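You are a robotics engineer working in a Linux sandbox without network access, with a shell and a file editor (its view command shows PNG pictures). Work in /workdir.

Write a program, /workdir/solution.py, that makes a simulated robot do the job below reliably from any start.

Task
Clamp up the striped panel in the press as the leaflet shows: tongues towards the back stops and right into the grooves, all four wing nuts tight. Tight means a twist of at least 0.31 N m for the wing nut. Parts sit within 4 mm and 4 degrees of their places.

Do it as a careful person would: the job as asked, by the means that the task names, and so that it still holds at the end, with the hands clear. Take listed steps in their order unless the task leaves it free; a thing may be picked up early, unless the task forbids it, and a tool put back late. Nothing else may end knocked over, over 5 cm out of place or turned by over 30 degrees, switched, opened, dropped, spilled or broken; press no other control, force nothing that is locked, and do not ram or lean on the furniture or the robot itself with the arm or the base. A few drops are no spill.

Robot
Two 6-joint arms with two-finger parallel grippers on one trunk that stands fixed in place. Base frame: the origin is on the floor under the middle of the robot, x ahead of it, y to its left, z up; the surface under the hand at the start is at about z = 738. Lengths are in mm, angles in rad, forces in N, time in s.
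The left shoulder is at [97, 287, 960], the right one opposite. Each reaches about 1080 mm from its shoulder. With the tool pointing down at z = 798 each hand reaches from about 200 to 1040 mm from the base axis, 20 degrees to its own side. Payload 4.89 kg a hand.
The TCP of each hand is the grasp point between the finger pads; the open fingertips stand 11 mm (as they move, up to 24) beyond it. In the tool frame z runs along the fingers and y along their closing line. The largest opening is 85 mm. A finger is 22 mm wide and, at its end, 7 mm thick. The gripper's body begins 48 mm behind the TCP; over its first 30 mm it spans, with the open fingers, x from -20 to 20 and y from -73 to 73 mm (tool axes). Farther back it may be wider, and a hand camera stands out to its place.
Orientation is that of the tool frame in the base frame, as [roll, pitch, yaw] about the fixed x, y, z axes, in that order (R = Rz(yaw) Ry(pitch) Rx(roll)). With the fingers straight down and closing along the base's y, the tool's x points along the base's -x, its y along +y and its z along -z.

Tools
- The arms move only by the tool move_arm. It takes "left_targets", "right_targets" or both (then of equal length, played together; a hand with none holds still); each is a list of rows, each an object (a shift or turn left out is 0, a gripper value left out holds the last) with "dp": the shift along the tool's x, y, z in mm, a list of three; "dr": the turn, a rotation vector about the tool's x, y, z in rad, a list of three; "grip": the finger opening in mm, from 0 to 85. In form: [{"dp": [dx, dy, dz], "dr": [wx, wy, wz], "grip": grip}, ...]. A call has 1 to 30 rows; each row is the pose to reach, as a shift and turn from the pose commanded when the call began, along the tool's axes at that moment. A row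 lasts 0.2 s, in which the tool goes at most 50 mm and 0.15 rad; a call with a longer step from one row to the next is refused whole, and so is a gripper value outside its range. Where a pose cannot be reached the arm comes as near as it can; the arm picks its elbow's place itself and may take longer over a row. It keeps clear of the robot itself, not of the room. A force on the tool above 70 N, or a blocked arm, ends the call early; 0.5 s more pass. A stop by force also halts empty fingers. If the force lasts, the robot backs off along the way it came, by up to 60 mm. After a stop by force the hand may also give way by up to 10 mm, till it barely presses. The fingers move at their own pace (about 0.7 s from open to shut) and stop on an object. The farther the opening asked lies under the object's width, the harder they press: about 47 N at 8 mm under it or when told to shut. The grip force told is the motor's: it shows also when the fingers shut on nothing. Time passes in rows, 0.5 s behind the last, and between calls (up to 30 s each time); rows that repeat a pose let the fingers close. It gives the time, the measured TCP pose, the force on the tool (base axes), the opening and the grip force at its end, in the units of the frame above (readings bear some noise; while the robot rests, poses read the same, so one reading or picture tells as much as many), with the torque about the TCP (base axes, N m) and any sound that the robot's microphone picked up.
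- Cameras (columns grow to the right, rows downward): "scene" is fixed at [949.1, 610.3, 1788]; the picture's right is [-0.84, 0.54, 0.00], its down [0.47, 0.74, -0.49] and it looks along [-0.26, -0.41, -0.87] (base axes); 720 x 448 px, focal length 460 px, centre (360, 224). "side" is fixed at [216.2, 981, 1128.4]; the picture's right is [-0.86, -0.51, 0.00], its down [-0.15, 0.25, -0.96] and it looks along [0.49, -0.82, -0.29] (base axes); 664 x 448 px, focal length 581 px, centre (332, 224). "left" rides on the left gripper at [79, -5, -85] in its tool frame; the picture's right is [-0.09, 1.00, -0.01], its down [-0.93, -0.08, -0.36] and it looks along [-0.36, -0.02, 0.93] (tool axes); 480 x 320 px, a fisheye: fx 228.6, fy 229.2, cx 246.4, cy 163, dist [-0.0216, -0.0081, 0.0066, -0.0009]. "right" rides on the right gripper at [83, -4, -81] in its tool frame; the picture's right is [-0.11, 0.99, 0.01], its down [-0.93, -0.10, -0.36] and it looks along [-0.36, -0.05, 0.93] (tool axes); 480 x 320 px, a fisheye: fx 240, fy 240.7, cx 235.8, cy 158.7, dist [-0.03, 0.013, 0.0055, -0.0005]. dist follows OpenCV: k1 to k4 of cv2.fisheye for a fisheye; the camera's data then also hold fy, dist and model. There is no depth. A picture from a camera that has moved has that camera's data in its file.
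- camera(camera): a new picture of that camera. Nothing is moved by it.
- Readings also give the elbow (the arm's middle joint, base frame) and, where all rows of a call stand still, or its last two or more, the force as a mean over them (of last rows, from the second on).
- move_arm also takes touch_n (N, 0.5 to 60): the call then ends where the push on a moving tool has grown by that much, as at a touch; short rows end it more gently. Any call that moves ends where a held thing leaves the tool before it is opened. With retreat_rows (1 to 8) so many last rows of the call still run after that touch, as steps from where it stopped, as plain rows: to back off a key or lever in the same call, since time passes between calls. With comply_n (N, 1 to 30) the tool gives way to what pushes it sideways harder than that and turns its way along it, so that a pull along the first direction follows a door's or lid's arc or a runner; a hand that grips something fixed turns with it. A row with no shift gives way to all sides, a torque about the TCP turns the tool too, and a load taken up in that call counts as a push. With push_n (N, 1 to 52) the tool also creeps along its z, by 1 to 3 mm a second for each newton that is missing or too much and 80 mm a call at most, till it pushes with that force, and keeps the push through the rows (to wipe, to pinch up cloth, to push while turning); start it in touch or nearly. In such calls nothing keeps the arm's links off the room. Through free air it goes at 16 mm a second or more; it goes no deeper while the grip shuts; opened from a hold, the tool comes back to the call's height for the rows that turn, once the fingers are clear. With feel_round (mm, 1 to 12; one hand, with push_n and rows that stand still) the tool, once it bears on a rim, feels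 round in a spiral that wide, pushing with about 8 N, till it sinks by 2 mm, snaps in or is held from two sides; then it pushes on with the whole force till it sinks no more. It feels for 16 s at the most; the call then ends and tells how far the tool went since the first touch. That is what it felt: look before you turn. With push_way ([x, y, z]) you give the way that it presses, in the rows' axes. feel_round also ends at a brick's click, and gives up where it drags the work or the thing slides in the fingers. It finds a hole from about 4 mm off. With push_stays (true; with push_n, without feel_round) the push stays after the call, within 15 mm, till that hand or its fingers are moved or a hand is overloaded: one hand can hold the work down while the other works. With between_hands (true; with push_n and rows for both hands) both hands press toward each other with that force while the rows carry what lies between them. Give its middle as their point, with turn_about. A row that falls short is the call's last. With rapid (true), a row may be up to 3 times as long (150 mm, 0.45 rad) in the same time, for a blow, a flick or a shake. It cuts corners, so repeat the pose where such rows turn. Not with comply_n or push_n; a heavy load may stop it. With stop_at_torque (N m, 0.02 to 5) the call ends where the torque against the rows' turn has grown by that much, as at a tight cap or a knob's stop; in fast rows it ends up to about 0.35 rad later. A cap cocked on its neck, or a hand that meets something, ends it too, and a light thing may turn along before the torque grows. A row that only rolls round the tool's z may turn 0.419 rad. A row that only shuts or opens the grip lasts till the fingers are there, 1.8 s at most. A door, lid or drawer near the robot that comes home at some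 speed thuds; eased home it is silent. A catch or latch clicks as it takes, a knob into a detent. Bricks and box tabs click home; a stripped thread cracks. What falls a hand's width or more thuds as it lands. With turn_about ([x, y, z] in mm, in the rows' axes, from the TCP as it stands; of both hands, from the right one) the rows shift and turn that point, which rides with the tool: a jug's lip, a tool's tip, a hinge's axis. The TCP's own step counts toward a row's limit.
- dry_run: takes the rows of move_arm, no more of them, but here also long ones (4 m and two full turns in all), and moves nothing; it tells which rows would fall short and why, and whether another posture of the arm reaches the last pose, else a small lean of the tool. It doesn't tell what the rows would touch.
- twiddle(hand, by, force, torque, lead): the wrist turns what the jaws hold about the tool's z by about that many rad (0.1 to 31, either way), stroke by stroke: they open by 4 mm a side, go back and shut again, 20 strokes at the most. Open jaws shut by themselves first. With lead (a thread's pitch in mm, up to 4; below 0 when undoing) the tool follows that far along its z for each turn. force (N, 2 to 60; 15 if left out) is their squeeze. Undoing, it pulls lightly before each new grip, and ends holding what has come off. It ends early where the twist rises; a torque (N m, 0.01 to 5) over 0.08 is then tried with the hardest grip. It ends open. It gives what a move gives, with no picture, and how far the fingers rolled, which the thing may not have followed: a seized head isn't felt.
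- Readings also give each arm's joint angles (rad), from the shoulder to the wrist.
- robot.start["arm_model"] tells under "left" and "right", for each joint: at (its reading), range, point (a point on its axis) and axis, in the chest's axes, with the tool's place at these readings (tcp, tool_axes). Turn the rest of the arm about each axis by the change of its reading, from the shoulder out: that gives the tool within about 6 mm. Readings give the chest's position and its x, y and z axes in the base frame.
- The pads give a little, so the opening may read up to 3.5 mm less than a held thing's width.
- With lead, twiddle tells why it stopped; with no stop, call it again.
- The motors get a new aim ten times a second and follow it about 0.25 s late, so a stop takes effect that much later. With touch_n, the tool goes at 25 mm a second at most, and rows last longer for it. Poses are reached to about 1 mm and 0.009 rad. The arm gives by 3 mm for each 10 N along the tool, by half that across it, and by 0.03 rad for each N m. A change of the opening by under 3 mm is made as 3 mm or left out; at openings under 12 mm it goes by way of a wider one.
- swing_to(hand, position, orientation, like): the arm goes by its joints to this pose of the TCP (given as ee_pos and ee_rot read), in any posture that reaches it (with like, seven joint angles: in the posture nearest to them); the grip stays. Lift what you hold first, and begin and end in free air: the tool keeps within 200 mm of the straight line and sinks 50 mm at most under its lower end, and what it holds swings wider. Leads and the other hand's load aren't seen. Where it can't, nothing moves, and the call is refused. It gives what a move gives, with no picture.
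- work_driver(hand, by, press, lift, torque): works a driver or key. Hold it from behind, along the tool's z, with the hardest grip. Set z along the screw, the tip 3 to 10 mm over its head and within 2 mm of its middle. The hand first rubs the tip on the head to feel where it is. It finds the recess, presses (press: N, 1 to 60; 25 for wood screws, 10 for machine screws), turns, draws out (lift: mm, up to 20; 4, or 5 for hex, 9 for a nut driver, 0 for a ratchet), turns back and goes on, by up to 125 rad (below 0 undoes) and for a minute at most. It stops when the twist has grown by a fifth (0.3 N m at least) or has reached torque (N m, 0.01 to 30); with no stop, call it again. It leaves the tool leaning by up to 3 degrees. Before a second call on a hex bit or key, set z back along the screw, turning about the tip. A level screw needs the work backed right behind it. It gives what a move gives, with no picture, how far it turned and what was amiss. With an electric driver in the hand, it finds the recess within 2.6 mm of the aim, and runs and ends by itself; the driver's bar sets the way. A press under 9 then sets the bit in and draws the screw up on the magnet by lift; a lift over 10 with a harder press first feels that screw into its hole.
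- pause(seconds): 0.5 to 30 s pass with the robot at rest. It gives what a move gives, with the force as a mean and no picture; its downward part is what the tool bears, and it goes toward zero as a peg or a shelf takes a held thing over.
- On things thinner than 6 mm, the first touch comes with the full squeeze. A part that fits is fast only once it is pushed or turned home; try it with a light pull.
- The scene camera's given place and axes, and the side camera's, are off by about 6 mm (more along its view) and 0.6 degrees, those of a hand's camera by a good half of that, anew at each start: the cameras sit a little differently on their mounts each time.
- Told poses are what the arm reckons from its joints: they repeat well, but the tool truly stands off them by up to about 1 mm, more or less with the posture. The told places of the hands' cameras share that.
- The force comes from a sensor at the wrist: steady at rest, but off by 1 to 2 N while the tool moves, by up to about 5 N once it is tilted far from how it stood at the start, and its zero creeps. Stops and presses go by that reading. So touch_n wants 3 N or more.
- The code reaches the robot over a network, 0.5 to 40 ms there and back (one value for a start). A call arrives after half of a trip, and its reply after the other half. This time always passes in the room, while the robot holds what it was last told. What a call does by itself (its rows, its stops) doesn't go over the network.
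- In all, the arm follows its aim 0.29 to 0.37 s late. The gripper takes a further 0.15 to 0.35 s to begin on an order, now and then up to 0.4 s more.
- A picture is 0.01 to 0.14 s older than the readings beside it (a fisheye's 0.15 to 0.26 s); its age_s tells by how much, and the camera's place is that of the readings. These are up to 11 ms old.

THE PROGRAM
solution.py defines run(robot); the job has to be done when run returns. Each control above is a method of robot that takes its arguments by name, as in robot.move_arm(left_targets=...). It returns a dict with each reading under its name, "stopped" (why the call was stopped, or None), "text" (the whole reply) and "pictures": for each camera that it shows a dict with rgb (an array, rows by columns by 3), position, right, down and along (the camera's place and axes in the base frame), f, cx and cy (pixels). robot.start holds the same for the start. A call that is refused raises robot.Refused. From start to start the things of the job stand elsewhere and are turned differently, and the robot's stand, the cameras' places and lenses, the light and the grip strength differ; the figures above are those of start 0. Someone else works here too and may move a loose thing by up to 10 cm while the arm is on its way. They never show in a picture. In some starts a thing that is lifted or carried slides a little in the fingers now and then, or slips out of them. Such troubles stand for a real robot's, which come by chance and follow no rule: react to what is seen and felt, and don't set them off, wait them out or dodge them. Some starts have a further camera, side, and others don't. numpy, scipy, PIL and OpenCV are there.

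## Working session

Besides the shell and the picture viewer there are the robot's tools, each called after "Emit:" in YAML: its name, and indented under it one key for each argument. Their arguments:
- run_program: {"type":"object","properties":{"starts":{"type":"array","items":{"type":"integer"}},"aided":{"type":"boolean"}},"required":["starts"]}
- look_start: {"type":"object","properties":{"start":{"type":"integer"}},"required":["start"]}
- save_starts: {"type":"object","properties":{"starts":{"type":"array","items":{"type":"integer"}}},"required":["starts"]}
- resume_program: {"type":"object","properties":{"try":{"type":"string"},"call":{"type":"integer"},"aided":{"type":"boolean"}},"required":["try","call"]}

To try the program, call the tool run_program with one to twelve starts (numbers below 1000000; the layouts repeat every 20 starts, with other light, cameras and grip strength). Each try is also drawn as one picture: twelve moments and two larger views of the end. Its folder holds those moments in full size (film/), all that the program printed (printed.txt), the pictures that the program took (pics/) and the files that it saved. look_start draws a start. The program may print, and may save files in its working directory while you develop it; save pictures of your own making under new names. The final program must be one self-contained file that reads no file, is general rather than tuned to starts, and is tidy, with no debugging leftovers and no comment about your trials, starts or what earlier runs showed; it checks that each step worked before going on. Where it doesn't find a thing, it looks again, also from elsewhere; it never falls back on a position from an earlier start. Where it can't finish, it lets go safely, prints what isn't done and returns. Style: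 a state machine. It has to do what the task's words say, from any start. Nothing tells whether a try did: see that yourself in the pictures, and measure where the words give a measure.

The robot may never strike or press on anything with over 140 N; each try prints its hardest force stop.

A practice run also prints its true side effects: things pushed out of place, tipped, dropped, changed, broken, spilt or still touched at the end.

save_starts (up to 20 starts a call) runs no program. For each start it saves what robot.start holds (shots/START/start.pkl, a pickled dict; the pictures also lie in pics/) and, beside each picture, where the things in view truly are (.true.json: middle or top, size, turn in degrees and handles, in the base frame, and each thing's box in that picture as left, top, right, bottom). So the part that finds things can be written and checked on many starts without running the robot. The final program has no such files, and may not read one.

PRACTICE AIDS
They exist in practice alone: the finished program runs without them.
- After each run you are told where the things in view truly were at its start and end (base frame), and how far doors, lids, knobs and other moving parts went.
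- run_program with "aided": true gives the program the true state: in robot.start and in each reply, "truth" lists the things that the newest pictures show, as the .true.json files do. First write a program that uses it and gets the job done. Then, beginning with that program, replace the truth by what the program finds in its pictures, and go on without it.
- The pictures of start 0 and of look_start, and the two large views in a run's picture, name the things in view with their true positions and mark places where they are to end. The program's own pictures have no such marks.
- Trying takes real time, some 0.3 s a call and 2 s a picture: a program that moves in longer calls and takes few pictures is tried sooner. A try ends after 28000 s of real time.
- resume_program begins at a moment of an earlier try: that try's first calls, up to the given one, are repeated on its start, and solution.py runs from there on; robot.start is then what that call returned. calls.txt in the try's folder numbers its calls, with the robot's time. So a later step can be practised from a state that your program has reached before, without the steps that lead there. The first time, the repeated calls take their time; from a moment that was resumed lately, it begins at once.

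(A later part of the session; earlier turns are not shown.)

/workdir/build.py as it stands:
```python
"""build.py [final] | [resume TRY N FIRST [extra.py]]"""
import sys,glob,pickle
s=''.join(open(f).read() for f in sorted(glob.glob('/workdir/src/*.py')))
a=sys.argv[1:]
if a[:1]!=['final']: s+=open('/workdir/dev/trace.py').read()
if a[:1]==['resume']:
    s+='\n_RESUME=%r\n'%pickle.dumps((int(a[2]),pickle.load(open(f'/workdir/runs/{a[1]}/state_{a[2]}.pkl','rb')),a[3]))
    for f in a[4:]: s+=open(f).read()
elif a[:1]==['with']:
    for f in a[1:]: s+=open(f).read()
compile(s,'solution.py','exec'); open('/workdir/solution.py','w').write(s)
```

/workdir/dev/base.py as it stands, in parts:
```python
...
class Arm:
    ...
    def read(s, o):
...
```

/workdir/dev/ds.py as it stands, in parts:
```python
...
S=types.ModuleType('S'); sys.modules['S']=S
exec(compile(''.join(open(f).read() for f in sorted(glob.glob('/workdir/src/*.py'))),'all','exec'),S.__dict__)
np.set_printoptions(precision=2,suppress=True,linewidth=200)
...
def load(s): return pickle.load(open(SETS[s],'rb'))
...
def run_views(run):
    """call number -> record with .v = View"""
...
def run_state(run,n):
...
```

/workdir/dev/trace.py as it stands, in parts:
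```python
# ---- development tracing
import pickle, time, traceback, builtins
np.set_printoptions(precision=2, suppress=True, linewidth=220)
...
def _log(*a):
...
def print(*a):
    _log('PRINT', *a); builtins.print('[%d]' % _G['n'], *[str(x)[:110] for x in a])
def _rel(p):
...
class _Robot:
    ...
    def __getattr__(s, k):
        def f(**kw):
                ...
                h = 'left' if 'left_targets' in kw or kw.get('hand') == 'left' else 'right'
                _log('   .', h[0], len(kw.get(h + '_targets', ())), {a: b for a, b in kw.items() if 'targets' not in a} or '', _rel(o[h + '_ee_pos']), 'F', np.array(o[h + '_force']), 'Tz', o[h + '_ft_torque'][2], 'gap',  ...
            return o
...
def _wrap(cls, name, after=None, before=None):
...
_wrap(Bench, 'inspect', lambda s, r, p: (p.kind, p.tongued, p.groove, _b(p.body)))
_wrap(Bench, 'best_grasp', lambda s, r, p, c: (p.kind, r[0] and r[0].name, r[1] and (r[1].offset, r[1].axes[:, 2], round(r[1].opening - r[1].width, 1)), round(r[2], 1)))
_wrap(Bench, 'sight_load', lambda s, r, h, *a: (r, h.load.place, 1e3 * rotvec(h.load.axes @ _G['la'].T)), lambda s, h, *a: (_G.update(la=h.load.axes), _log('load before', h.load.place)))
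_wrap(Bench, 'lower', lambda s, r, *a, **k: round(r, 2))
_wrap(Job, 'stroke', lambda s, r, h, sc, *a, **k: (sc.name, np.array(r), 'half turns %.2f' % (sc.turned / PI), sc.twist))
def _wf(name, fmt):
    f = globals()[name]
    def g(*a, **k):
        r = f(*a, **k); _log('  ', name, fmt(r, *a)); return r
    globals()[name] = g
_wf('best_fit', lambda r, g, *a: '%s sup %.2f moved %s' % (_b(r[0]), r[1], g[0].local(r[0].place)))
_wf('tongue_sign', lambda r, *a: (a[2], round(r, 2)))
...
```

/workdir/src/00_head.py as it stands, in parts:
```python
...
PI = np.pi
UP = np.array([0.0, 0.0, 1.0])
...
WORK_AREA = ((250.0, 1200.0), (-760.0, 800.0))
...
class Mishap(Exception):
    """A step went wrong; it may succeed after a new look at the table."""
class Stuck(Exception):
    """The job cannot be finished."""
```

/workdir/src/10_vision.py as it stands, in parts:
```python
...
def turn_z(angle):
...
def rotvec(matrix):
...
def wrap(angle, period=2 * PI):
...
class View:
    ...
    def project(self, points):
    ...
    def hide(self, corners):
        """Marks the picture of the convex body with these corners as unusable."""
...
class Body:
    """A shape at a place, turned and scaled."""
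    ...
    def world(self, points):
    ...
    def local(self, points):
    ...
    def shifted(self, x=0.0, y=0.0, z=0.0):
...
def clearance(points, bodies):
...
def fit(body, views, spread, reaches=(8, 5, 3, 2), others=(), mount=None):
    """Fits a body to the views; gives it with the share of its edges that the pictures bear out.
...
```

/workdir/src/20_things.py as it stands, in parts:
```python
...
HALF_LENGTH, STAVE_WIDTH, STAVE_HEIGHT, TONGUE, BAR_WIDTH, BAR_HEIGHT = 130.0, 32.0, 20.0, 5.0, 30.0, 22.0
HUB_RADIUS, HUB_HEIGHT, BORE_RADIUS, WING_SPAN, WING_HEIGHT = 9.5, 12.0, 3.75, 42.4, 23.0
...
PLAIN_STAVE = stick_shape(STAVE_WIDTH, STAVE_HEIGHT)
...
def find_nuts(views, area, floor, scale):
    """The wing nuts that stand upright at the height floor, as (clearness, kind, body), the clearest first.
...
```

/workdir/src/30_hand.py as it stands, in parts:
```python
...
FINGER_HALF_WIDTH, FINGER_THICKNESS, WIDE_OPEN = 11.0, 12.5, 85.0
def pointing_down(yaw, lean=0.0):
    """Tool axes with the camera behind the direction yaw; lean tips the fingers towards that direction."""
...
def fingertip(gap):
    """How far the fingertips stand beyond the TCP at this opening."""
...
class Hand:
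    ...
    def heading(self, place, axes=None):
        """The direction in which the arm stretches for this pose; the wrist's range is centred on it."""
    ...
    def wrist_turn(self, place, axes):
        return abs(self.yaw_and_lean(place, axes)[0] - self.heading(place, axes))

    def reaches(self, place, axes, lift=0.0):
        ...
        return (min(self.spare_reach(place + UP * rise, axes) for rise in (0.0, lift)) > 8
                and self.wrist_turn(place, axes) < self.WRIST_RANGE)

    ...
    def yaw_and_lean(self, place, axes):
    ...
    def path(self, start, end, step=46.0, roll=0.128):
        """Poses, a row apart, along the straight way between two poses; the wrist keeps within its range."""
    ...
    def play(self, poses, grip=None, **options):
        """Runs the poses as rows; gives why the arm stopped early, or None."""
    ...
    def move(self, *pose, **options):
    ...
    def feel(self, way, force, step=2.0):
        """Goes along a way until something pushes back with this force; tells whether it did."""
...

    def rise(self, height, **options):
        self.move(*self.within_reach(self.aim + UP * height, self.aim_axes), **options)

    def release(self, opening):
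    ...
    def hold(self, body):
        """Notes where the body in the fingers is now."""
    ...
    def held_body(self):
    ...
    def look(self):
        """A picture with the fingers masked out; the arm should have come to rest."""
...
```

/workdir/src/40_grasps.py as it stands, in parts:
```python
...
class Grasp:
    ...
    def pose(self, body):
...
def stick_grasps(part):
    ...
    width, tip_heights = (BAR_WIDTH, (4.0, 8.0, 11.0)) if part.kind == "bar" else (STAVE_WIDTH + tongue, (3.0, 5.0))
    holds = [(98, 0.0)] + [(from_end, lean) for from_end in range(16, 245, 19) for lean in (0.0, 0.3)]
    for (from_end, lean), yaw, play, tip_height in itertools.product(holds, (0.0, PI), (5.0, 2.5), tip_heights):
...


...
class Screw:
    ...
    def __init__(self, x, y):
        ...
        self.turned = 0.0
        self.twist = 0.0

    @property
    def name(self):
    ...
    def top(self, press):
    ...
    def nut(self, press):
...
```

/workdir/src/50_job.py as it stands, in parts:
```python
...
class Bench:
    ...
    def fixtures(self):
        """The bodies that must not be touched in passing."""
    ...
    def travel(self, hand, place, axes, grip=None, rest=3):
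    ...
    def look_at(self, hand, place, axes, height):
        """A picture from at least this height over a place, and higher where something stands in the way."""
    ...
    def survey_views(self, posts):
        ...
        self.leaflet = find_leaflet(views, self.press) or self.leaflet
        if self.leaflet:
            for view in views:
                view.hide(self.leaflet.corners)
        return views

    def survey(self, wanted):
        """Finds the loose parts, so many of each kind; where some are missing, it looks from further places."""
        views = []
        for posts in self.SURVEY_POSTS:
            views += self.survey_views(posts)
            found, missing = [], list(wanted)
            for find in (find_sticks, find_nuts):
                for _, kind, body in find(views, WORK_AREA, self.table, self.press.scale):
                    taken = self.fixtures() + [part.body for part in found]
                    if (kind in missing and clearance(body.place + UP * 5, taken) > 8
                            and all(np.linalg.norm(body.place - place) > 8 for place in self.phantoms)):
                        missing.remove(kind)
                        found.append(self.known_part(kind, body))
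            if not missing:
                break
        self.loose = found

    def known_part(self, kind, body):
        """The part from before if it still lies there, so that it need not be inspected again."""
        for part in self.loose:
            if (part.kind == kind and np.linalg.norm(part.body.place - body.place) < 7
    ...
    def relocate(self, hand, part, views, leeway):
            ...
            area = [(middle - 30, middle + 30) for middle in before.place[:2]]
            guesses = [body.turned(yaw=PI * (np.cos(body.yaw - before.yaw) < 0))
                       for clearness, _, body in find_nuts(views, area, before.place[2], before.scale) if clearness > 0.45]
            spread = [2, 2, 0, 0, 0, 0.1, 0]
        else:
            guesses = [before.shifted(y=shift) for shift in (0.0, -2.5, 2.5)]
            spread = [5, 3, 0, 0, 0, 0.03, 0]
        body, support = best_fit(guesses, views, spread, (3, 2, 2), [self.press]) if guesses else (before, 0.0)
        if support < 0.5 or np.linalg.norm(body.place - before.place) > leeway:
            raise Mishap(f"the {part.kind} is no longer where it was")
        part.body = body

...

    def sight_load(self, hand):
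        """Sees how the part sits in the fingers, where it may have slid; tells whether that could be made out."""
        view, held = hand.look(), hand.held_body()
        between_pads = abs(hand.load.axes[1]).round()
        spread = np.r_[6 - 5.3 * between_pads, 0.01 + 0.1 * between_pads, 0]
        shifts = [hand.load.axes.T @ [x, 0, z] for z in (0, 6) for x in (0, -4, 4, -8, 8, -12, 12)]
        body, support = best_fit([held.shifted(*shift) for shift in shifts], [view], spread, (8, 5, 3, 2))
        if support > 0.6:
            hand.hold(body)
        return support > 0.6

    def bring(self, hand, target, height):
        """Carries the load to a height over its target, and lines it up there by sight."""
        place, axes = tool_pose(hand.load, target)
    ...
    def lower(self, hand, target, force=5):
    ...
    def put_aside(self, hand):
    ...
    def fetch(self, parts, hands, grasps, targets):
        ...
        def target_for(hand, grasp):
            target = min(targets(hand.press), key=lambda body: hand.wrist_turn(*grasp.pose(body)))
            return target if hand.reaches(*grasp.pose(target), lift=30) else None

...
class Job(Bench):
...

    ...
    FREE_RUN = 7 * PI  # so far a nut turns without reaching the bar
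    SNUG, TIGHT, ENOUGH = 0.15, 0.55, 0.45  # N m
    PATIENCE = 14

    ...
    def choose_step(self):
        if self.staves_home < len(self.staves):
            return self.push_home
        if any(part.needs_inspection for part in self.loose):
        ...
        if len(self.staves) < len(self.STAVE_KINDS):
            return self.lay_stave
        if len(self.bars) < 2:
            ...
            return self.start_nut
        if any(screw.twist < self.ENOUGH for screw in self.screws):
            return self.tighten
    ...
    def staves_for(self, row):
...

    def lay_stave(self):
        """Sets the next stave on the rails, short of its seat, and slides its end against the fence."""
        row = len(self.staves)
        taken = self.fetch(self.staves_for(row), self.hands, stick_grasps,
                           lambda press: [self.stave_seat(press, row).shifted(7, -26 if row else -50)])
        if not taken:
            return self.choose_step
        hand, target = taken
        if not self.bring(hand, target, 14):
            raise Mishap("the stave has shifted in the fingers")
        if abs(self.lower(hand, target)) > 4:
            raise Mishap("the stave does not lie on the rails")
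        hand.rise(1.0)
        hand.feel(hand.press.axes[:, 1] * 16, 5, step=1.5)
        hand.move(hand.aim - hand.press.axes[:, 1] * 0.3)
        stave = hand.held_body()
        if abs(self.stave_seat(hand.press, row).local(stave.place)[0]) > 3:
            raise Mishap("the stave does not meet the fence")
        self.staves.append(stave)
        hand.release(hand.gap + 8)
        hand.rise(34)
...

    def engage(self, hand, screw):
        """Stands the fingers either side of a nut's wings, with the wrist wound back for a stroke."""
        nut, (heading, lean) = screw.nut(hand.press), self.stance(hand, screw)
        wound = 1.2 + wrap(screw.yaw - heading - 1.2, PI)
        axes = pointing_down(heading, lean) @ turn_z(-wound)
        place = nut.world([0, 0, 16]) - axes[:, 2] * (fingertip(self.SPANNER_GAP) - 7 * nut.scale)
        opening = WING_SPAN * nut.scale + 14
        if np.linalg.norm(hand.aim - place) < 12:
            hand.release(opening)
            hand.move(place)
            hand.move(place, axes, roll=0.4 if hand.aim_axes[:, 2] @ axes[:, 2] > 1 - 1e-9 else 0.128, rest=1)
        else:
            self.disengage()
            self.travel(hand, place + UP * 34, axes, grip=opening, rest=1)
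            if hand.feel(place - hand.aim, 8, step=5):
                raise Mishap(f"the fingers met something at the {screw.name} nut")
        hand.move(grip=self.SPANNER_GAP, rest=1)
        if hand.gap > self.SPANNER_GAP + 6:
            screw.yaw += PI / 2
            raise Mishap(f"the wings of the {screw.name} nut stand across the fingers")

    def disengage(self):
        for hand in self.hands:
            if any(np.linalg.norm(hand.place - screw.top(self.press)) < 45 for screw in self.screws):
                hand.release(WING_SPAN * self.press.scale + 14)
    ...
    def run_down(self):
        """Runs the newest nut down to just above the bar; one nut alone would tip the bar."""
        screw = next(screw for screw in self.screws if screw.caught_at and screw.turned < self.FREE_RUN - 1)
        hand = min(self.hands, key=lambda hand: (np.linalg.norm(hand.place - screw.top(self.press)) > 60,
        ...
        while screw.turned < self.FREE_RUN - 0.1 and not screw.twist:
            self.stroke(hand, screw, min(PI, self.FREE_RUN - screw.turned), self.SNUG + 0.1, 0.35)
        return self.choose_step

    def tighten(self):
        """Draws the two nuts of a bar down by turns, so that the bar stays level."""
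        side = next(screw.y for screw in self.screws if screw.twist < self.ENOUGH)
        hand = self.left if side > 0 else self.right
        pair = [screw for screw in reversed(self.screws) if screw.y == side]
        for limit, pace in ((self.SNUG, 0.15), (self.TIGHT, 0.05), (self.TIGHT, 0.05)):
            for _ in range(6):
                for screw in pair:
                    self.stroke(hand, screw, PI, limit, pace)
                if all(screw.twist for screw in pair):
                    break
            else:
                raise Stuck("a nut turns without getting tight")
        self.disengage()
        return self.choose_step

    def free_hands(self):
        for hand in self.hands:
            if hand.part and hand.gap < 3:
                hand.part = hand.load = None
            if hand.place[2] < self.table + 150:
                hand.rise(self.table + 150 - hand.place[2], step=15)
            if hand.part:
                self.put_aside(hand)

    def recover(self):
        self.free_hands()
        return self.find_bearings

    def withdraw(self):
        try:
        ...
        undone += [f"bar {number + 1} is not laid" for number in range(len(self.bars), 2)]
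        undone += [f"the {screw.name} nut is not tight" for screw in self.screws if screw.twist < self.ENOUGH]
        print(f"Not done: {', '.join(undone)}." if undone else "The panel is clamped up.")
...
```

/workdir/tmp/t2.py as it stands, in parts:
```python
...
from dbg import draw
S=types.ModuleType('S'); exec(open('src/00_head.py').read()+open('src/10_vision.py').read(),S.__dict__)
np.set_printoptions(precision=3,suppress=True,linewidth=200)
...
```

```bash
cd /workdir && cat > tmp/ed.py <<'E'
def sub(path, old, new, count=1):
    s=open(path).read()
    assert s.count(old)>=1, (path, old)
    assert count!=1 or s.count(old)==1, ('many', path, old)
    open(path,'w').write(s.replace(old,new))
def method(path, name, new, indent='    '):
    """replace a def (with its body) by new text"""
    import re
    s=open(path).read()
    m=re.search(r'^'+indent+r'def '+name+r'\(.*?(?=^'+indent+r'(?:def |@)|^\S|\Z)' if indent else r'^def '+name+r'\(.*?\n(?=^[^\s)]|\Z)', s, re.S|re.M)
    assert m, name
    tail=m[0][len(m[0].rstrip()):]
    open(path,'w').write(s[:m.start()]+(new.strip('\n')+tail if new.strip() else '')+s[m.end():])
V,T,H,G,J=['/workdir/src/'+f for f in ('10_vision.py','20_things.py','30_hand.py','40_grasps.py','50_job.py')]
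E
cat > tmp/e1.py <<'E'
from ed import *
sub(H,'''    def rise(self, height, **options):''','''    def roll(self, angle, pace, rest=0, **options):
        """Turns about the tool's own z, by the pace in each row; tells whether a torque stopped it."""
        count = int(abs(angle) / pace) + 1
        shares = np.minimum(np.arange(1, count + rest + 1) / count, 1.0)
        stopped = self.play([(self.aim, self.aim_axes @ turn_z(angle * share)) for share in shares], **options)
        if stopped and "torque grew" not in stopped:
            raise Mishap(f"the {self.name} arm was stopped: {stopped}")
        return stopped is not None

    def rise(self, height, **options):''')
sub(H,'''        return abs(self.yaw_and_lean(place, axes)[0] - self.heading(place, axes))''','''        """How far the wrist is wound back, against the sense of tightening, from the middle of its range."""
        return self.yaw_and_lean(place, axes)[0] - self.heading(place, axes)''')
sub(H,"and self.wrist_turn(place, axes) < self.WRIST_RANGE","and abs(self.wrist_turn(place, axes)) < self.WRIST_RANGE")
sub(J,"key=lambda body: hand.wrist_turn(*grasp.pose(body)))","key=lambda body: abs(hand.wrist_turn(*grasp.pose(body))))")
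sub(G,"holds = [(98, 0.0)]","holds = [(84 * scale, 0.0)]")
sub(J,'''        if self.leaflet:
            for view in views:
                view.hide(self.leaflet.corners)
''','''        for view, body in itertools.product(views, self.fixtures()):
            if body is not self.press:
                view.hide(body.corners)
''')
method(J,'survey','''
    def survey(self, wanted):
        """Finds the loose parts, so many of each kind; where some are missing, it looks from further places."""
        def credit(entry):
            return entry[0] - 0.25 * sum(np.linalg.norm(entry[2].place - place) < 10 for place in self.phantoms)

        views = []
        for posts in self.SURVEY_POSTS:
            views += self.survey_views(posts)
            found, missing = [], list(wanted)
            for find, least in ((find_sticks, 0.5), (find_nuts, 0.0)):
                for clearness, kind, body in sorted(find(views, WORK_AREA, self.table, self.press.scale), key=credit)[::-1]:
                    taken = self.fixtures() + [part.body for part in found]
                    if kind in missing and clearness > least and clearance(body.place + UP * 5, taken) > 8:
                        missing.remove(kind)
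                        found.append(self.known_part(kind, body))
            if not missing:
                break
        self.loose = found
''')
sub(J,'''            guesses = [body.turned(yaw=PI * (np.cos(body.yaw - before.yaw) < 0))
                       for clearness, _, body in find_nuts(views, area, before.place[2], before.scale) if clearness > 0.45]
''','''            guesses = [body.turned(yaw=PI * (np.cos(body.yaw - before.yaw) < 0))
                       for clearness, _, body in find_nuts(views, area, before.place[2], before.scale) if clearness > 0.45]
            guesses = guesses or [before]
''')
sub(J,'''(3, 2, 2), [self.press]) if guesses else (before, 0.0)
        if support < 0.5 or np.linalg.norm(body.place - before.place) > leeway:
''','''(3, 2, 2), [self.press])
        if support < 0.5 or np.linalg.norm(body.place - before.place) > leeway:
            self.phantoms.append(before.place)
''')
method(J,'sight_load','''
    def sight_load(self, hand):
        """Sees how the part sits in the fingers, where it may have slid; tells whether that could be made out."""
        view, held = hand.look(), hand.held_body()
        between_pads = abs(hand.load.axes[1]).round()
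        spread = np.r_[6 - 5.3 * between_pads, 0.01 + 0.1 * between_pads, 0]
        slid = [held.shifted(*hand.load.axes.T @ [x, 0, z]) for z in (0, 6) for x in (0, -4, 4, -8, 8, -12, 12)]
        guesses = [held] + [guess for guess in slid[1:] if view.project(guess.corners)[:, 1].min() > 4]
        body, support = best_fit(guesses, [view], spread, (8, 5, 3, 2))
        if support > 0.6:
            hand.hold(body)
        return support > 0.6
''')
method(T,'best_fit','''
def best_fit(guesses, views, spread, reaches, others=()):
    """The best of the fits that begin at the guesses; the earlier ones win a close call."""
    fits = [fit(guess, views, spread, reaches, others) for guess in guesses]
    return fits[np.argmax([support - 0.003 * rank for rank, (_, support) in enumerate(fits)])]
''','')
method(J,'lay_stave','''
    def lay_stave(self):
        """Sets the next stave on the rails, short of its seat, and slides its end up to the line of the fence."""
        row = len(self.staves)
        taken = self.fetch(self.staves_for(row), self.hands, stick_grasps,
                           lambda press: [self.stave_seat(press, row).shifted(5, -26 if row else -50)])
        if not taken:
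            return self.choose_step
        hand, target = taken
        if not self.bring(hand, target, 17):
            raise Mishap("the stave has shifted in the fingers")
        if abs(self.lower(hand, target)) > 5:
            raise Mishap("the stave does not lie on the rails")
        hand.rise(1.0)
        hand.feel(hand.press.axes[:, 1] * 4.2, 4, step=1.5)
        self.staves.append(hand.held_body())
        hand.release(hand.gap + 8)
        hand.rise(34)
        return self.push_home
''')
method(J,'push_home','''
    def push(self, hand, face, way, distance, forces):
        """Pushes a stave along a way with the back of a finger, until the foot of its face has come so far, to a point."""
        axes = min((pointing_down(np.arctan2(way[1], way[0]) + side * PI / 2) for side in (1, -1)),
                   key=lambda axes: abs(hand.wrist_turn(face, axes)) + np.linalg.norm(rotvec(axes.T @ hand.axes)) / 2)
        home = face - way * FINGER_THICKNESS + UP * (fingertip(0.0) + 1)
        start = home - way * (distance + 6)
        self.travel(hand, start + UP * 40, axes, grip=0, rest=2)
        if hand.feel(start - hand.aim, 6, step=5):
            raise Mishap("the fingers met something beside the stave")
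        if distance > 8:
            hand.feel(home - way * 8 - hand.aim, 15, step=5)
        for force in forces:
            hand.feel(home + way * (force / 3 + 3) - hand.aim, force, step=1.2)
            if (home - hand.place) @ way < 1.5:
                break
        hand.move(hand.place - way * 8, axes)

    def sight_stave(self, hand, row):
        """Sees where a stave lies on the rails; gives how far it is from the fence and from its seat."""
        seat, before = self.stave_seat(hand.press, row), self.staves[row]
        axes = min((pointing_down(seat.yaw + yaw) for yaw in (0, PI)), key=lambda axes: np.linalg.norm(rotvec(axes.T @ hand.axes)))
        view = self.look_at(hand, seat.place + axes[:, 0] * 20, axes, 150)
        guesses = [Body(PLAIN_STAVE, seat.world([seat.local(before.place)[0], -short, 0]), seat.axes, seat.scale)
                   for short in (0, 4, 8, 12, 16, 20, 25)]
        stave, support = best_fit(guesses, [view], [5, 5, 0, 0, 0, 0.03, 0], (7, 4, 2), [hand.press])
        if support < 0.5:
            raise Mishap("the stave cannot be made out on the rails")
        self.staves[row] = stave
        along, across, _ = seat.local(stave.place)
        return along, abs(across) + HALF_LENGTH * abs(wrap(stave.yaw - seat.yaw))

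    def push_home(self):
        """Pushes the newest stave against the stops or into the groove, and endwise against the fence if need be."""
        row = len(self.staves) - 1
        hand = min(self.hands, key=lambda hand: np.linalg.norm(hand.place - self.press.place))
        seat = self.stave_seat(hand.press, row)
        forward, leftward, _ = hand.press.axes.T
        self.push(hand, seat.world([0, -STAVE_WIDTH / 2, 0]), forward, (seat.place - self.staves[row].place) @ forward, (22, 48))
        along, across = self.sight_stave(hand, row)
        if along > 2 and across < 2:
            self.push(hand, seat.world([HALF_LENGTH, 0, 0]), leftward, along, (12, 30))
            self.push(hand, seat.world([0, -STAVE_WIDTH / 2, 0]), forward, 2.0, (22, 48))
            along, across = self.sight_stave(hand, row)
        if abs(along) > 3 or across > 2:
            raise Mishap("the stave is not home")
        self.staves_home += 1
        return self.choose_step
''')
method(J,'engage','''
    def engage(self, hand, screw):
        """Stands the fingers either side of a nut's wings, with the wrist wound back; gives how far they can turn it."""
        nut, (heading, lean) = screw.nut(hand.press), self.stance(hand, screw)
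        wound = 1.2 + wrap(screw.yaw - heading - 1.2, PI)
        axes = pointing_down(heading, lean) @ turn_z(-wound)
        place = nut.world([0, 0, 16]) - axes[:, 2] * (fingertip(self.SPANNER_GAP) - 7 * nut.scale)
        opening = WING_SPAN * nut.scale + 14
        if np.linalg.norm(hand.aim - place) < 12:
            hand.release(opening)
            hand.roll(hand.wrist_turn(hand.aim, hand.aim_axes) - hand.wrist_turn(place, axes), 0.4)
            hand.move(place, axes)
        else:
            self.disengage()
            self.travel(hand, place + UP * 34, axes, grip=opening, rest=1)
            if hand.feel(place - hand.aim, 8, step=5):
                raise Mishap(f"the fingers met something at the {screw.name} nut")
        hand.move(grip=self.SPANNER_GAP, rest=1)
        if hand.gap > self.SPANNER_GAP + 6:
            screw.yaw += PI / 2
            hand.release(opening)
            raise Mishap(f"the wings of the {screw.name} nut stand across the fingers")
        return wound + hand.WRIST_RANGE - self.BACKLASH
''')
method(J,'stroke','''
    def stroke(self, hand, screw, angle, pace, twist=0.0):
        """Turns a nut on by an angle at most: briskly until it resists, then in measured steps up to the twist.

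        Notes the twist with which the nut resisted, and gives how far it turned.
        """
        def turned():
            return hand.wrist_turn(hand.place, start) - hand.wrist_turn(hand.place, hand.axes) - self.BACKLASH

        angle = min(angle, self.engage(hand, screw))
        start, zero = hand.aim_axes, hand.torque[2]
        hand.roll(self.BACKLASH - 0.3, 0.3)
        resisted = hand.roll(angle + 0.3, pace, stop_at_torque=self.SNUG + pace / 3)
        while resisted and hand.torque[2] - zero < twist and turned() < angle:
            hand.roll(np.clip((twist - hand.torque[2] + zero) / 3, 0.03, 0.1), 0.1, rest=2)
        screw.twist = max(hand.torque[2] - zero, self.SNUG) if resisted else 0.0
        screw.turned += max(turned(), 0.0)
        screw.yaw -= max(turned(), 0.0)
        return turned()
''')
sub(J,"self.stroke(hand, screw, min(PI, self.FREE_RUN - screw.turned), self.SNUG + 0.1, 0.35)","self.stroke(hand, screw, self.FREE_RUN - screw.turned, 0.35)")
method(J,'tighten','''
    def tighten(self):
        """Draws the two nuts of a bar down by turns, so that the bar stays level, until neither yields any more."""
        side = next(screw.y for screw in self.screws if not screw.tight)
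        hand = self.left if side > 0 else self.right
        pair = [screw for screw in reversed(self.screws) if screw.y == side]
        while slack := [screw for screw in pair if not screw.twist]:
            screw = min(slack, key=lambda screw: screw.turned)
            if screw.turned > 2 * self.FREE_RUN:
                raise Stuck(f"the {screw.name} nut turns without getting tight")
            self.stroke(hand, screw, PI, 0.1)
        for twist in (self.TIGHT / 2, *[self.TIGHT] * 5):
            yielded = [self.stroke(hand, screw, PI, 0.04, twist) for screw in pair]
            if max(yielded) < 0.12 and min(screw.twist for screw in pair) >= self.TIGHT:
                break
        else:
            raise Mishap("the nuts of a bar keep yielding")
        for screw in pair:
            screw.tight = True
        self.disengage()
        return self.choose_step
''')
sub(J,"SNUG, TIGHT, ENOUGH = 0.15, 0.55, 0.45  # N m","SNUG, TIGHT = 0.12, 0.52  # N m")
sub(J,"any(screw.twist < self.ENOUGH for screw in self.screws)","not all(screw.tight for screw in self.screws)")
sub(J,"if screw.twist < self.ENOUGH]","if not screw.tight]")
sub(G,"        self.twist = 0.0\n","        self.twist = 0.0\n        self.tight = False\n")
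sub(J,"if screw.caught_at and screw.turned < self.FREE_RUN - 1)","if screw.caught_at and screw.turned < self.FREE_RUN - 1 and not screw.twist)")
method(J,'free_hands','''
    def free_hands(self):
        """Lifts both hands clear, letting go of whatever is fast, and lays any load aside."""
        self.disengage()
        for hand in self.hands:
            if hand.part and hand.gap < 3:
                hand.part = hand.load = None
            if hand.place[2] < self.table + 140:
                if hand.feel(UP * 12, 12, step=3):
                    hand.release(hand.gap + 14)
                hand.rise(self.table + 155 - hand.place[2], step=5, touch_n=25)
            if hand.part:
                self.put_aside(hand)
''')
sub(J,"            if any(np.linalg.norm(hand.place - screw.top(self.press)) < 45 for screw in self.screws):",
"            if any(screw.caught_at and np.linalg.norm(hand.place - screw.top(self.press)) < 45 for screw in self.screws):")
E
cd tmp && python3 e1.py && cd .. && python3 - <<'E'
import re
s=open('dev/trace.py').read()
s=s.replace("' '.join(e[:150] for e in ex))","' '.join(e[:110] for e in ex if not e.startswith(('stops so far', 'left joints', 'right joints'))))")
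s=s.replace("(sc.name, np.array(r), 'half turns %.2f' % (sc.turned / PI), sc.twist)","'%s adv %.2f half turns %.2f twist %.2f' % (sc.name, r, sc.turned / PI, sc.twist)")
s=s.replace("def _wf(","_wrap(Job, 'sight_stave', lambda s, r, *a: np.array(r))\nJob.PATIENCE = 6\ndef _wf(")
s=s.replace("str(x)[:110]","str(x)[:70]")
s=s.replace("r = f(*a, **k); _log('  ', name, fmt(r, *a)); return r","r = f(*a, **k)\n        if sys._getframe(1).f_code.co_name != 'find_sticks': _log('  ', name, fmt(r, *a))\n        return r").replace("import pickle, time,","import sys, pickle, time,")
s=s.replace("(p.kind, r[0] and r[0].name, r[1] and (r[1].offset, r[1].axes[:, 2], round(r[1].opening - r[1].width, 1)), round(r[2], 1))","'%s %s %s room %.1f' % (p.kind, r[0] and r[0].name, r[1] and '%s %s play %.1f' % (r[1].offset, r[1].axes[:, 2], r[1].opening - r[1].width), r[2])")
s=s.replace("(r, h.load.place, 1e3 * rotvec(h.load.axes @ _G['la'].T)), lambda s, h, *a: (_G.update(la=h.load.axes), _log('load before', h.load.place))","'%s %s %s slid %s mrad %s' % (h.part.kind, r, h.load.place, h.load.place - _G['lp'], (1e3 * rotvec(h.load.axes @ _G['la'].T)).round()), lambda s, h, *a: _G.update(la=h.load.axes, lp=h.load.place)")
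open('dev/trace.py','w').write(s)
E
cat > tmp/a.py <<'E'
import sys; sys.path.insert(0,'dev')
from ds import *
rng=np.random.default_rng(0)
for run,ns in (('016_start44',(439,442)),('016_start0',(266,)),('016_start41',(230,))):
  V=run_views(run); J=run_state(run,105)
  for n in ns:
    n=min(V,key=lambda k:abs(k-n)); r=V[n]; o=[]
    for i in range(60):
        p=r.place+np.r_[rng.uniform(-60,60,2),0]; p[2]=J.press.place[2]
        o.append(S.fit(S.Body(S.NUT,p,S.turn_z(rng.uniform(0,3)),J.press.scale),[r.v],[2,2,0,0,0,.1,0],(3,2,2))[1])
    print(run,n,np.sort(o)[-8:])
V=run_views('016_start44'); J=run_state('016_start44',105)
b=S.Body(S.NUT,J.press.place+J.press.axes@[195.63,-301.06,1],S.turn_z(np.radians(168.7)),J.press.scale)
f=S.fit(b,[V[442].v],[2,2,0,0,0,.1,0],(3,2,2)); print(f[1],b.local(f[0].place))
E
python3 tmp/a.py; python3 build.py
```

```text
016_start44 439 [0.49 0.5  0.52 0.53 0.53 0.54 0.55 0.57]
016_start44 442 [0.56 0.56 0.56 0.57 0.6  0.63 0.63 0.74]
016_start0 259 [0.4  0.42 0.44 0.46 0.46 0.48 0.49 0.51]
016_start41 230 [0.33 0.35 0.35 0.36 0.37 0.38 0.43 0.5 ]
0.8679245283018868 [ 0.74 -0.07  0.  ]
```

Emit:
run_program:
  starts: [60,61,62,63,64,65,66,67,68,69]

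```text
start 60: the program ran to its end; ended at 1676 s after 923 calls; force stops 0; side effects: none; picture: runs/017_start60/film.png
truly, at the start (base frame, mm): grooved pine stave middle [692.0, 204.0, 748.0], turned 175.0 degrees; walnut stave middle [534.0, -286.0, 748.0], turned -4.0 degrees; middle pine stave middle [783.0, 538.0, 748.0], turned -24.0 degrees; walnut stave middle [732.0, 463.0, 748.0], turned 164.0 degrees; tongued pine stave middle [634.0, 355.0, 748.0], turned -11.0 degrees; red clamp bar middle [644.0, -177.0, 749.0], turned -7.0 degrees; red clamp bar middle [670.0, 272.0, 749.0], turned 179.0 degrees; wing nut middle [728.0, -245.0, 749.0], turned 10.0 degrees; wing nut middle [859.0, -242.0, 749.0], turned -13.0 degrees; wing nut middle [567.0, -435.0, 749.0], turned 44.0 degrees; wing nut middle [793.0, -541.0, 749.0], turned 90.0 degrees
truly, at the end (base frame, mm): grooved pine stave middle [762.0, 4.0, 785.0], turned -89.0 degrees; walnut stave middle [732.0, 4.0, 785.0], turned -89.0 degrees; middle pine stave middle [699.0, 3.0, 785.0], turned -89.0 degrees; walnut stave middle [666.0, 3.0, 785.0], turned -89.0 degrees; tongued pine stave middle [634.0, 3.0, 785.0], turned -89.0 degrees; red clamp bar middle [692.0, -78.0, 806.0], turned -179.0 degrees; red clamp bar middle [689.0, 85.0, 806.0], turned -179.0 degrees; wing nut middle [806.0, 87.0, 829.0], turned 125.0 degrees; wing nut middle [575.0, 84.0, 828.0], turned -130.0 degrees; wing nut middle [808.0, -77.0, 829.0], turned 115.0 degrees; wing nut middle [577.0, -80.0, 828.0], turned 41.0 degrees
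[628] Trouble: the left arm was stopped: stopped in row 3 (left hand): the h
[652] Trouble: the wings of the front left nut stand across the fingers.
[802] Trouble: the right arm was stopped: stopped in row 2 (right hand): the
[825] Trouble: the right arm was stopped: stopped in row 2 (right hand): the
[870] Trouble: the right arm was stopped: stopped in row 3 (right hand): the
[923] The panel is clamped up.

start 61: the program ran to its end; ended at 1979 s after 1040 calls; force stops 0; side effects: none; picture: runs/017_start61/film.png
truly, at the start (base frame, mm): grooved pine stave middle [848.0, 297.0, 755.0], turned 165.0 degrees; walnut stave middle [757.0, -154.0, 755.0], turned -3.0 degrees; middle pine stave middle [779.0, 409.0, 755.0], turned -25.0 degrees; walnut stave middle [631.0, -296.0, 755.0], turned 177.0 degrees; tongued pine stave middle [850.0, 150.0, 755.0], turned -19.0 degrees; red clamp bar middle [806.0, 237.0, 756.0], turned -4.0 degrees; red clamp bar middle [826.0, 518.0, 756.0], turned -11.0 degrees; wing nut middle [655.0, -374.0, 756.0], turned 142.0 degrees; wing nut middle [862.0, -358.0, 756.0], turned 40.0 degrees; wing nut middle [561.0, -388.0, 756.0], turned 103.0 degrees; wing nut middle [700.0, -450.0, 756.0], turned 137.0 degrees
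truly, at the end (base frame, mm): grooved pine stave middle [856.0, -23.0, 790.0], turned -101.0 degrees; walnut stave middle [827.0, -20.0, 790.0], turned -101.0 degrees; middle pine stave middle [797.0, -12.0, 790.0], turned -101.0 degrees; walnut stave middle [766.0, -7.0, 790.0], turned -101.0 degrees; tongued pine stave middle [736.0, -1.0, 790.0], turned -101.0 degrees; red clamp bar middle [803.0, 65.0, 810.0], turned -11.0 degrees; red clamp bar middle [774.0, -87.0, 810.0], turned -11.0 degrees; wing nut middle [912.0, 46.0, 832.0], turned -87.0 degrees; wing nut middle [884.0, -107.0, 832.0], turned 93.0 degrees; wing nut middle [696.0, 86.0, 832.0], turned 122.0 degrees; wing nut middle [667.0, -67.0, 832.0], turned 113.0 degrees
[723] Trouble: the left arm was stopped: stopped in row 3 (left hand): the h
[754] Trouble: the left arm was stopped: stopped in row 2 (left hand): the h
[944] Trouble: the right arm was stopped: stopped in row 3 (right hand): the
[1040] The panel is clamped up.

start 62: the program ran to its end; ended at 758 s after 416 calls; force stops 0; side effects: none; picture: runs/017_start62/film.png
truly, at the start (base frame, mm): grooved pine stave middle [812.0, -209.0, 752.0], turned 9.0 degrees; walnut stave middle [711.0, 487.0, 752.0], turned 164.0 degrees; middle pine stave middle [733.0, 344.0, 752.0], turned -2.0 degrees; walnut stave middle [776.0, 596.0, 752.0], turned 5.0 degrees; tongued pine stave middle [773.0, -90.0, 752.0], turned 179.0 degrees; red clamp bar middle [746.0, 289.0, 753.0], turned -2.0 degrees; red clamp bar middle [635.0, 405.0, 753.0], turned 1.0 degrees; wing nut middle [679.0, -300.0, 754.0], turned -66.0 degrees; wing nut middle [757.0, -268.0, 754.0], turned -23.0 degrees; wing nut middle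 [627.0, -234.0, 754.0], turned -18.0 degrees; wing nut middle [796.0, -358.0, 754.0], turned -176.0 degrees
truly, at the end (base frame, mm): 
[148] Trouble: the stave does not lie on the rails.
[312] Trouble: the left arm was stopped: stopped in row 3 (left hand): the h
[313] Trouble: the nut slipped out of the fingers.
[338] Trouble: the nut is no longer where it was.
[363] Trouble: the nut is no longer where it was.
[388] Trouble: the nut is no longer where it was.
[413] Trouble: the nut is no longer where it was.
[416] Not done: the back left nut is not tight, the front left nut is not ti

start 63: the program ran to its end; ended at 1658 s after 876 calls; force stops 0; side effects: none; picture: runs/017_start63/film.png
truly, at the start (base frame, mm): grooved pine stave middle [619.0, 132.0, 746.0], turned -7.0 degrees; walnut stave middle [594.0, -355.0, 746.0], turned 0.0 degrees; middle pine stave middle [743.0, 246.0, 746.0], turned 172.0 degrees; walnut stave middle [684.0, 180.0, 746.0], turned -10.0 degrees; tongued pine stave middle [600.0, -277.0, 746.0], turned 4.0 degrees; red clamp bar middle [645.0, 517.0, 747.0], turned 4.0 degrees; red clamp bar middle [691.0, 346.0, 747.0], turned 171.0 degrees; wing nut middle [655.0, -482.0, 747.0], turned -98.0 degrees; wing nut middle [820.0, -318.0, 747.0], turned 91.0 degrees; wing nut middle [478.0, -497.0, 747.0], turned -48.0 degrees; wing nut middle [778.0, -442.0, 747.0], turned -43.0 degrees; panel leaflet middle [963.0, -99.0, 862.0], turned -91.0 degrees
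truly, at the end (base frame, mm): grooved pine stave middle [749.0, -98.0, 784.0], turned -95.0 degrees; walnut stave middle [717.0, -97.0, 784.0], turned -95.0 degrees; middle pine stave middle [684.0, -94.0, 784.0], turned -95.0 degrees; walnut stave middle [650.0, -91.0, 784.0], turned -95.0 degrees; tongued pine stave middle [616.0, -89.0, 784.0], turned -95.0 degrees; red clamp bar middle [668.0, -177.0, 806.0], turned -4.0 degrees; red clamp bar middle [682.0, -9.0, 806.0], turned 176.0 degrees; wing nut middle [789.0, -187.0, 830.0], turned -113.0 degrees; wing nut middle [563.0, 1.0, 830.0], turned 28.0 degrees; wing nut middle [802.0, -18.0, 830.0], turned 96.0 degrees; wing nut middle [549.0, -168.0, 830.0], turned 44.0 degrees
[652] Trouble: the left arm was stopped: stopped in row 3 (left hand): the h
[876] The panel is clamped up.

start 64: the program ran to its end; ended at 1921 s after 1053 calls; force stops 0; side effects: none; picture: runs/017_start64/film.png
truly, at the start (base frame, mm): grooved pine stave middle [690.0, 349.0, 753.0], turned -159.0 degrees; walnut stave middle [709.0, 442.0, 753.0], turned 33.0 degrees; middle pine stave middle [678.0, 192.0, 753.0], turned 12.0 degrees; walnut stave middle [510.0, 460.0, 753.0], turned -167.0 degrees; tongued pine stave middle [714.0, 276.0, 753.0], turned -168.0 degrees; red clamp bar middle [831.0, -128.0, 754.0], turned 10.0 degrees; red clamp bar middle [861.0, -229.0, 754.0], turned 4.0 degrees; wing nut middle [656.0, -219.0, 754.0], turned -172.0 degrees; wing nut middle [1049.0, -227.0, 754.0], turned 168.0 degrees; wing nut middle [720.0, -463.0, 754.0], turned 1.0 degrees; wing nut middle [974.0, -287.0, 754.0], turned 78.0 degrees
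truly, at the end (base frame, mm): grooved pine stave middle [851.0, 34.0, 787.0], turned -76.0 degrees; walnut stave middle [824.0, 26.0, 787.0], turned -76.0 degrees; middle pine stave middle [793.0, 20.0, 787.0], turned -76.0 degrees; walnut stave middle [763.0, 13.0, 787.0], turned -76.0 degrees; tongued pine stave middle [734.0, 5.0, 787.0], turned -76.0 degrees; red clamp bar middle [768.0, 93.0, 807.0], turned 14.0 degrees; red clamp bar middle [804.0, -57.0, 807.0], turned 14.0 degrees; wing nut middle [873.0, 119.0, 829.0], turned 65.0 degrees; wing nut middle [700.0, -83.0, 828.0], turned -20.0 degrees; wing nut middle [662.0, 67.0, 828.0], turned -170.0 degrees; wing nut middle [910.0, -30.0, 829.0], turned 100.0 degrees
[385] Trouble: the nut has shifted in the fingers.
[575] Trouble: the nut has another width than it seemed to have.
[605] Trouble: the nut has another width than it seemed to have.
[816] Trouble: the left arm was stopped: stopped in row 4 (left hand): the h
[840] Trouble: the left arm was stopped: stopped in row 2 (left hand): the h
[1053] The panel is clamped up.

start 65: the program ran to its end; ended at 1510 s after 796 calls; force stops 0; side effects: none; picture: runs/017_start65/film.png
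truly, at the start (base frame, mm): grooved pine stave middle [821.0, 457.0, 746.0], turned -30.0 degrees; walnut stave middle [589.0, -157.0, 746.0], turned 159.0 degrees; middle pine stave middle [848.0, 219.0, 746.0], turned -2.0 degrees; walnut stave middle [854.0, 352.0, 746.0], turned -13.0 degrees; tongued pine stave middle [773.0, 286.0, 746.0], turned -3.0 degrees; red clamp bar middle [873.0, 133.0, 747.0], turned -16.0 degrees; red clamp bar middle [815.0, -331.0, 747.0], turned -91.0 degrees; wing nut middle [496.0, -319.0, 747.0], turned -143.0 degrees; wing nut middle [654.0, -286.0, 747.0], turned 25.0 degrees; wing nut middle [528.0, -353.0, 747.0], turned 160.0 degrees; wing nut middle [639.0, -403.0, 747.0], turned -7.0 degrees
truly, at the end (base frame, mm): grooved pine stave middle [831.0, -57.0, 784.0], turned -103.0 degrees; walnut stave middle [800.0, -51.0, 784.0], turned -103.0 degrees; middle pine stave middle [768.0, -42.0, 784.0], turned -103.0 degrees; walnut stave middle [735.0, -37.0, 784.0], turned -103.0 degrees; tongued pine stave middle [702.0, -28.0, 784.0], turned -103.0 degrees; red clamp bar middle [778.0, 41.0, 805.0], turned -13.0 degrees; red clamp bar middle [741.0, -122.0, 805.0], turned -13.0 degrees; wing nut middle [663.0, 67.0, 829.0], turned 158.0 degrees; wing nut middle [894.0, 15.0, 829.0], turned 15.0 degrees; wing nut middle [857.0, -148.0, 829.0], turned -23.0 degrees; wing nut middle [626.0, -96.0, 829.0], turned -173.0 degrees
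[609] Trouble: the left arm was stopped: stopped in row 3 (left hand): the h
[666] Trouble: the wings of the back right nut stand across the fingers.
[796] The panel is clamped up.

start 66: the program ran to its end; ended at 1515 s after 886 calls; force stops 0; side effects: none; picture: runs/017_start66/film.png
truly, at the start (base frame, mm): grooved pine stave middle [647.0, 395.0, 749.0], turned 19.0 degrees; walnut stave middle [785.0, 128.0, 749.0], turned 8.0 degrees; middle pine stave middle [752.0, 288.0, 749.0], turned -169.0 degrees; walnut stave middle [689.0, 211.0, 749.0], turned -162.0 degrees; tongued pine stave middle [540.0, 467.0, 749.0], turned -154.0 degrees; red clamp bar middle [834.0, -238.0, 750.0], turned -163.0 degrees; red clamp bar middle [874.0, -290.0, 750.0], turned 20.0 degrees; wing nut middle [767.0, -399.0, 750.0], turned -130.0 degrees; wing nut middle [951.0, -321.0, 750.0], turned -169.0 degrees; wing nut middle [621.0, -538.0, 750.0], turned 124.0 degrees; wing nut middle [1052.0, -429.0, 750.0], turned -115.0 degrees
truly, at the end (base frame, mm): grooved pine stave middle [835.0, -41.0, 783.0], turned -81.0 degrees; walnut stave middle [747.0, -48.0, 783.0], turned -81.0 degrees; middle pine stave middle [777.0, -43.0, 783.0], turned -81.0 degrees; walnut stave middle [806.0, -38.0, 783.0], turned -81.0 degrees; tongued pine stave middle [717.0, -51.0, 783.0], turned -81.0 degrees; red clamp bar middle [782.0, -118.0, 802.0], turned -171.0 degrees; red clamp bar middle [757.0, 31.0, 802.0], turned 10.0 degrees; wing nut middle [862.0, 48.0, 823.0], turned -104.0 degrees; wing nut middle [653.0, 14.0, 823.0], turned -169.0 degrees; wing nut middle [886.0, -100.0, 823.0], turned 95.0 degrees; wing nut middle [677.0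, -134.0, 823.0], turned -20.0 degrees
[156] Trouble: the fingers met something beside the stave.
[886] The panel is clamped up.

start 67: the program ran to its end; ended at 1761 s after 913 calls; force stops 0; side effects: none; picture: runs/017_start67/film.png
truly, at the start (base frame, mm): grooved pine stave middle [673.0, 400.0, 754.0], turned -165.0 degrees; walnut stave middle [643.0, 167.0, 754.0], turned 2.0 degrees; middle pine stave middle [765.0, 236.0, 754.0], turned -179.0 degrees; walnut stave middle [664.0, 505.0, 754.0], turned -165.0 degrees; tongued pine stave middle [670.0, 305.0, 754.0], turned 18.0 degrees; red clamp bar middle [665.0, -187.0, 755.0], turned -10.0 degrees; red clamp bar middle [745.0, -279.0, 755.0], turned -20.0 degrees; wing nut middle [579.0, -396.0, 755.0], turned -129.0 degrees; wing nut middle [897.0, -376.0, 755.0], turned 48.0 degrees; wing nut middle [671.0, -514.0, 755.0], turned -157.0 degrees; wing nut middle [662.0, -379.0, 755.0], turned 60.0 degrees
truly, at the end (base frame, mm): grooved pine stave middle [761.0, -11.0, 792.0], turned -85.0 degrees; walnut stave middle [663.0, -19.0, 792.0], turned -85.0 degrees; middle pine stave middle [697.0, -15.0, 792.0], turned -85.0 degrees; walnut stave middle [730.0, -14.0, 792.0], turned -85.0 degrees; tongued pine stave middle [630.0, -21.0, 792.0], turned -85.0 degrees; red clamp bar middle [681.0, 68.0, 814.0], turned 5.0 degrees; red clamp bar middle [695.0, -99.0, 814.0], turned 5.0 degrees; wing nut middle [800.0, 78.0, 837.0], turned -4.0 degrees; wing nut middle [578.0, -109.0, 837.0], turned 157.0 degrees; wing nut middle [814.0, -90.0, 837.0], turned -19.0 degrees; wing nut middle [564.0, 58.0, 837.0], turned 114.0 degrees
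[671] Trouble: the left arm was stopped: stopped in row 3 (left hand): the h
[913] The panel is clamped up.

start 68: the program ran to its end; ended at 1682 s after 920 calls; force stops 0; side effects: none; picture: runs/017_start68/film.png
truly, at the start (base frame, mm): grooved pine stave middle [774.0, 572.0, 756.0], turned -144.0 degrees; walnut stave middle [783.0, 375.0, 756.0], turned 173.0 degrees; middle pine stave middle [768.0, 289.0, 756.0], turned -19.0 degrees; walnut stave middle [699.0, 448.0, 756.0], turned 4.0 degrees; tongued pine stave middle [709.0, -483.0, 756.0], turned 14.0 degrees; red clamp bar middle [455.0, -104.0, 757.0], turned 175.0 degrees; red clamp bar middle [772.0, 223.0, 757.0], turned -14.0 degrees; wing nut middle [625.0, -212.0, 757.0], turned -98.0 degrees; wing nut middle [767.0, -234.0, 757.0], turned -169.0 degrees; wing nut middle [501.0, -336.0, 757.0], turned 169.0 degrees; wing nut middle [632.0, -370.0, 757.0], turned -39.0 degrees
truly, at the end (base frame, mm): grooved pine stave middle [799.0, 34.0, 791.0], turned -93.0 degrees; walnut stave middle [771.0, 36.0, 791.0], turned -93.0 degrees; middle pine stave middle [740.0, 38.0, 791.0], turned -93.0 degrees; walnut stave middle [709.0, 39.0, 791.0], turned -93.0 degrees; tongued pine stave middle [679.0, 40.0, 791.0], turned -93.0 degrees; red clamp bar middle [729.0, -38.0, 811.0], turned 177.0 degrees; red clamp bar middle [736.0, 114.0, 811.0], turned -3.0 degrees; wing nut middle [845.0, 109.0, 832.0], turned 135.0 degrees; wing nut middle [629.0, 120.0, 832.0], turned 102.0 degrees; wing nut middle [837.0, -44.0, 832.0], turned -16.0 degrees; wing nut middle [621.0, -33.0, 832.0], turned 169.0 degrees
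[643] Trouble: the left arm was stopped: stopped in row 2 (left hand): the h
[667] Trouble: the left arm was stopped: stopped in row 2 (left hand): the h
[920] The panel is clamped up.

start 69: the program ran to its end; ended at 1659 s after 910 calls; force stops 0; side effects: none; picture: runs/017_start69/film.png
truly, at the start (base frame, mm): grooved pine stave middle [803.0, 467.0, 742.0], turned 147.0 degrees; walnut stave middle [628.0, 420.0, 742.0], turned -176.0 degrees; middle pine stave middle [582.0, -295.0, 742.0], turned -6.0 degrees; walnut stave middle [674.0, 302.0, 742.0], turned -3.0 degrees; tongued pine stave middle [603.0, 226.0, 742.0], turned 4.0 degrees; red clamp bar middle [531.0, -208.0, 743.0], turned 8.0 degrees; red clamp bar middle [628.0, 141.0, 743.0], turned 177.0 degrees; wing nut middle [669.0, -395.0, 743.0], turned 23.0 degrees; wing nut middle [897.0, -292.0, 743.0], turned 9.0 degrees; wing nut middle [495.0, -475.0, 743.0], turned -38.0 degrees; wing nut middle [522.0, -435.0, 743.0], turned 177.0 degrees; panel leaflet middle [968.0, 20.0, 860.0], turned -96.0 degrees
truly, at the end (base frame, mm): grooved pine stave middle [731.0, -50.0, 778.0], turned -94.0 degrees; walnut stave middle [635.0, -42.0, 778.0], turned -94.0 degrees; middle pine stave middle [668.0, -45.0, 778.0], turned -94.0 degrees; walnut stave middle [700.0, -48.0, 778.0], turned -94.0 degrees; tongued pine stave middle [601.0, -39.0, 778.0], turned -94.0 degrees; red clamp bar middle [657.0, -124.0, 799.0], turned -4.0 degrees; red clamp bar middle [669.0, 37.0, 799.0], turned 176.0 degrees; wing nut middle [555.0, 44.0, 821.0], turned -130.0 degrees; wing nut middle [544.0, -116.0, 821.0], turned -66.0 degrees; wing nut middle [770.0,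 -131.0, 821.0], turned 104.0 degrees; wing nut middle [781.0, 28.0, 821.0], turned -59.0 degrees
[507] Trouble: the nut is no longer where it was.
[711] Trouble: the left arm was stopped: stopped in row 3 (left hand): the h
[735] Trouble: the wings of the front left nut stand across the fingers.
[759] Trouble: the left arm was stopped: stopped in row 2 (left hand): the h
[910] The panel is clamped up.
```

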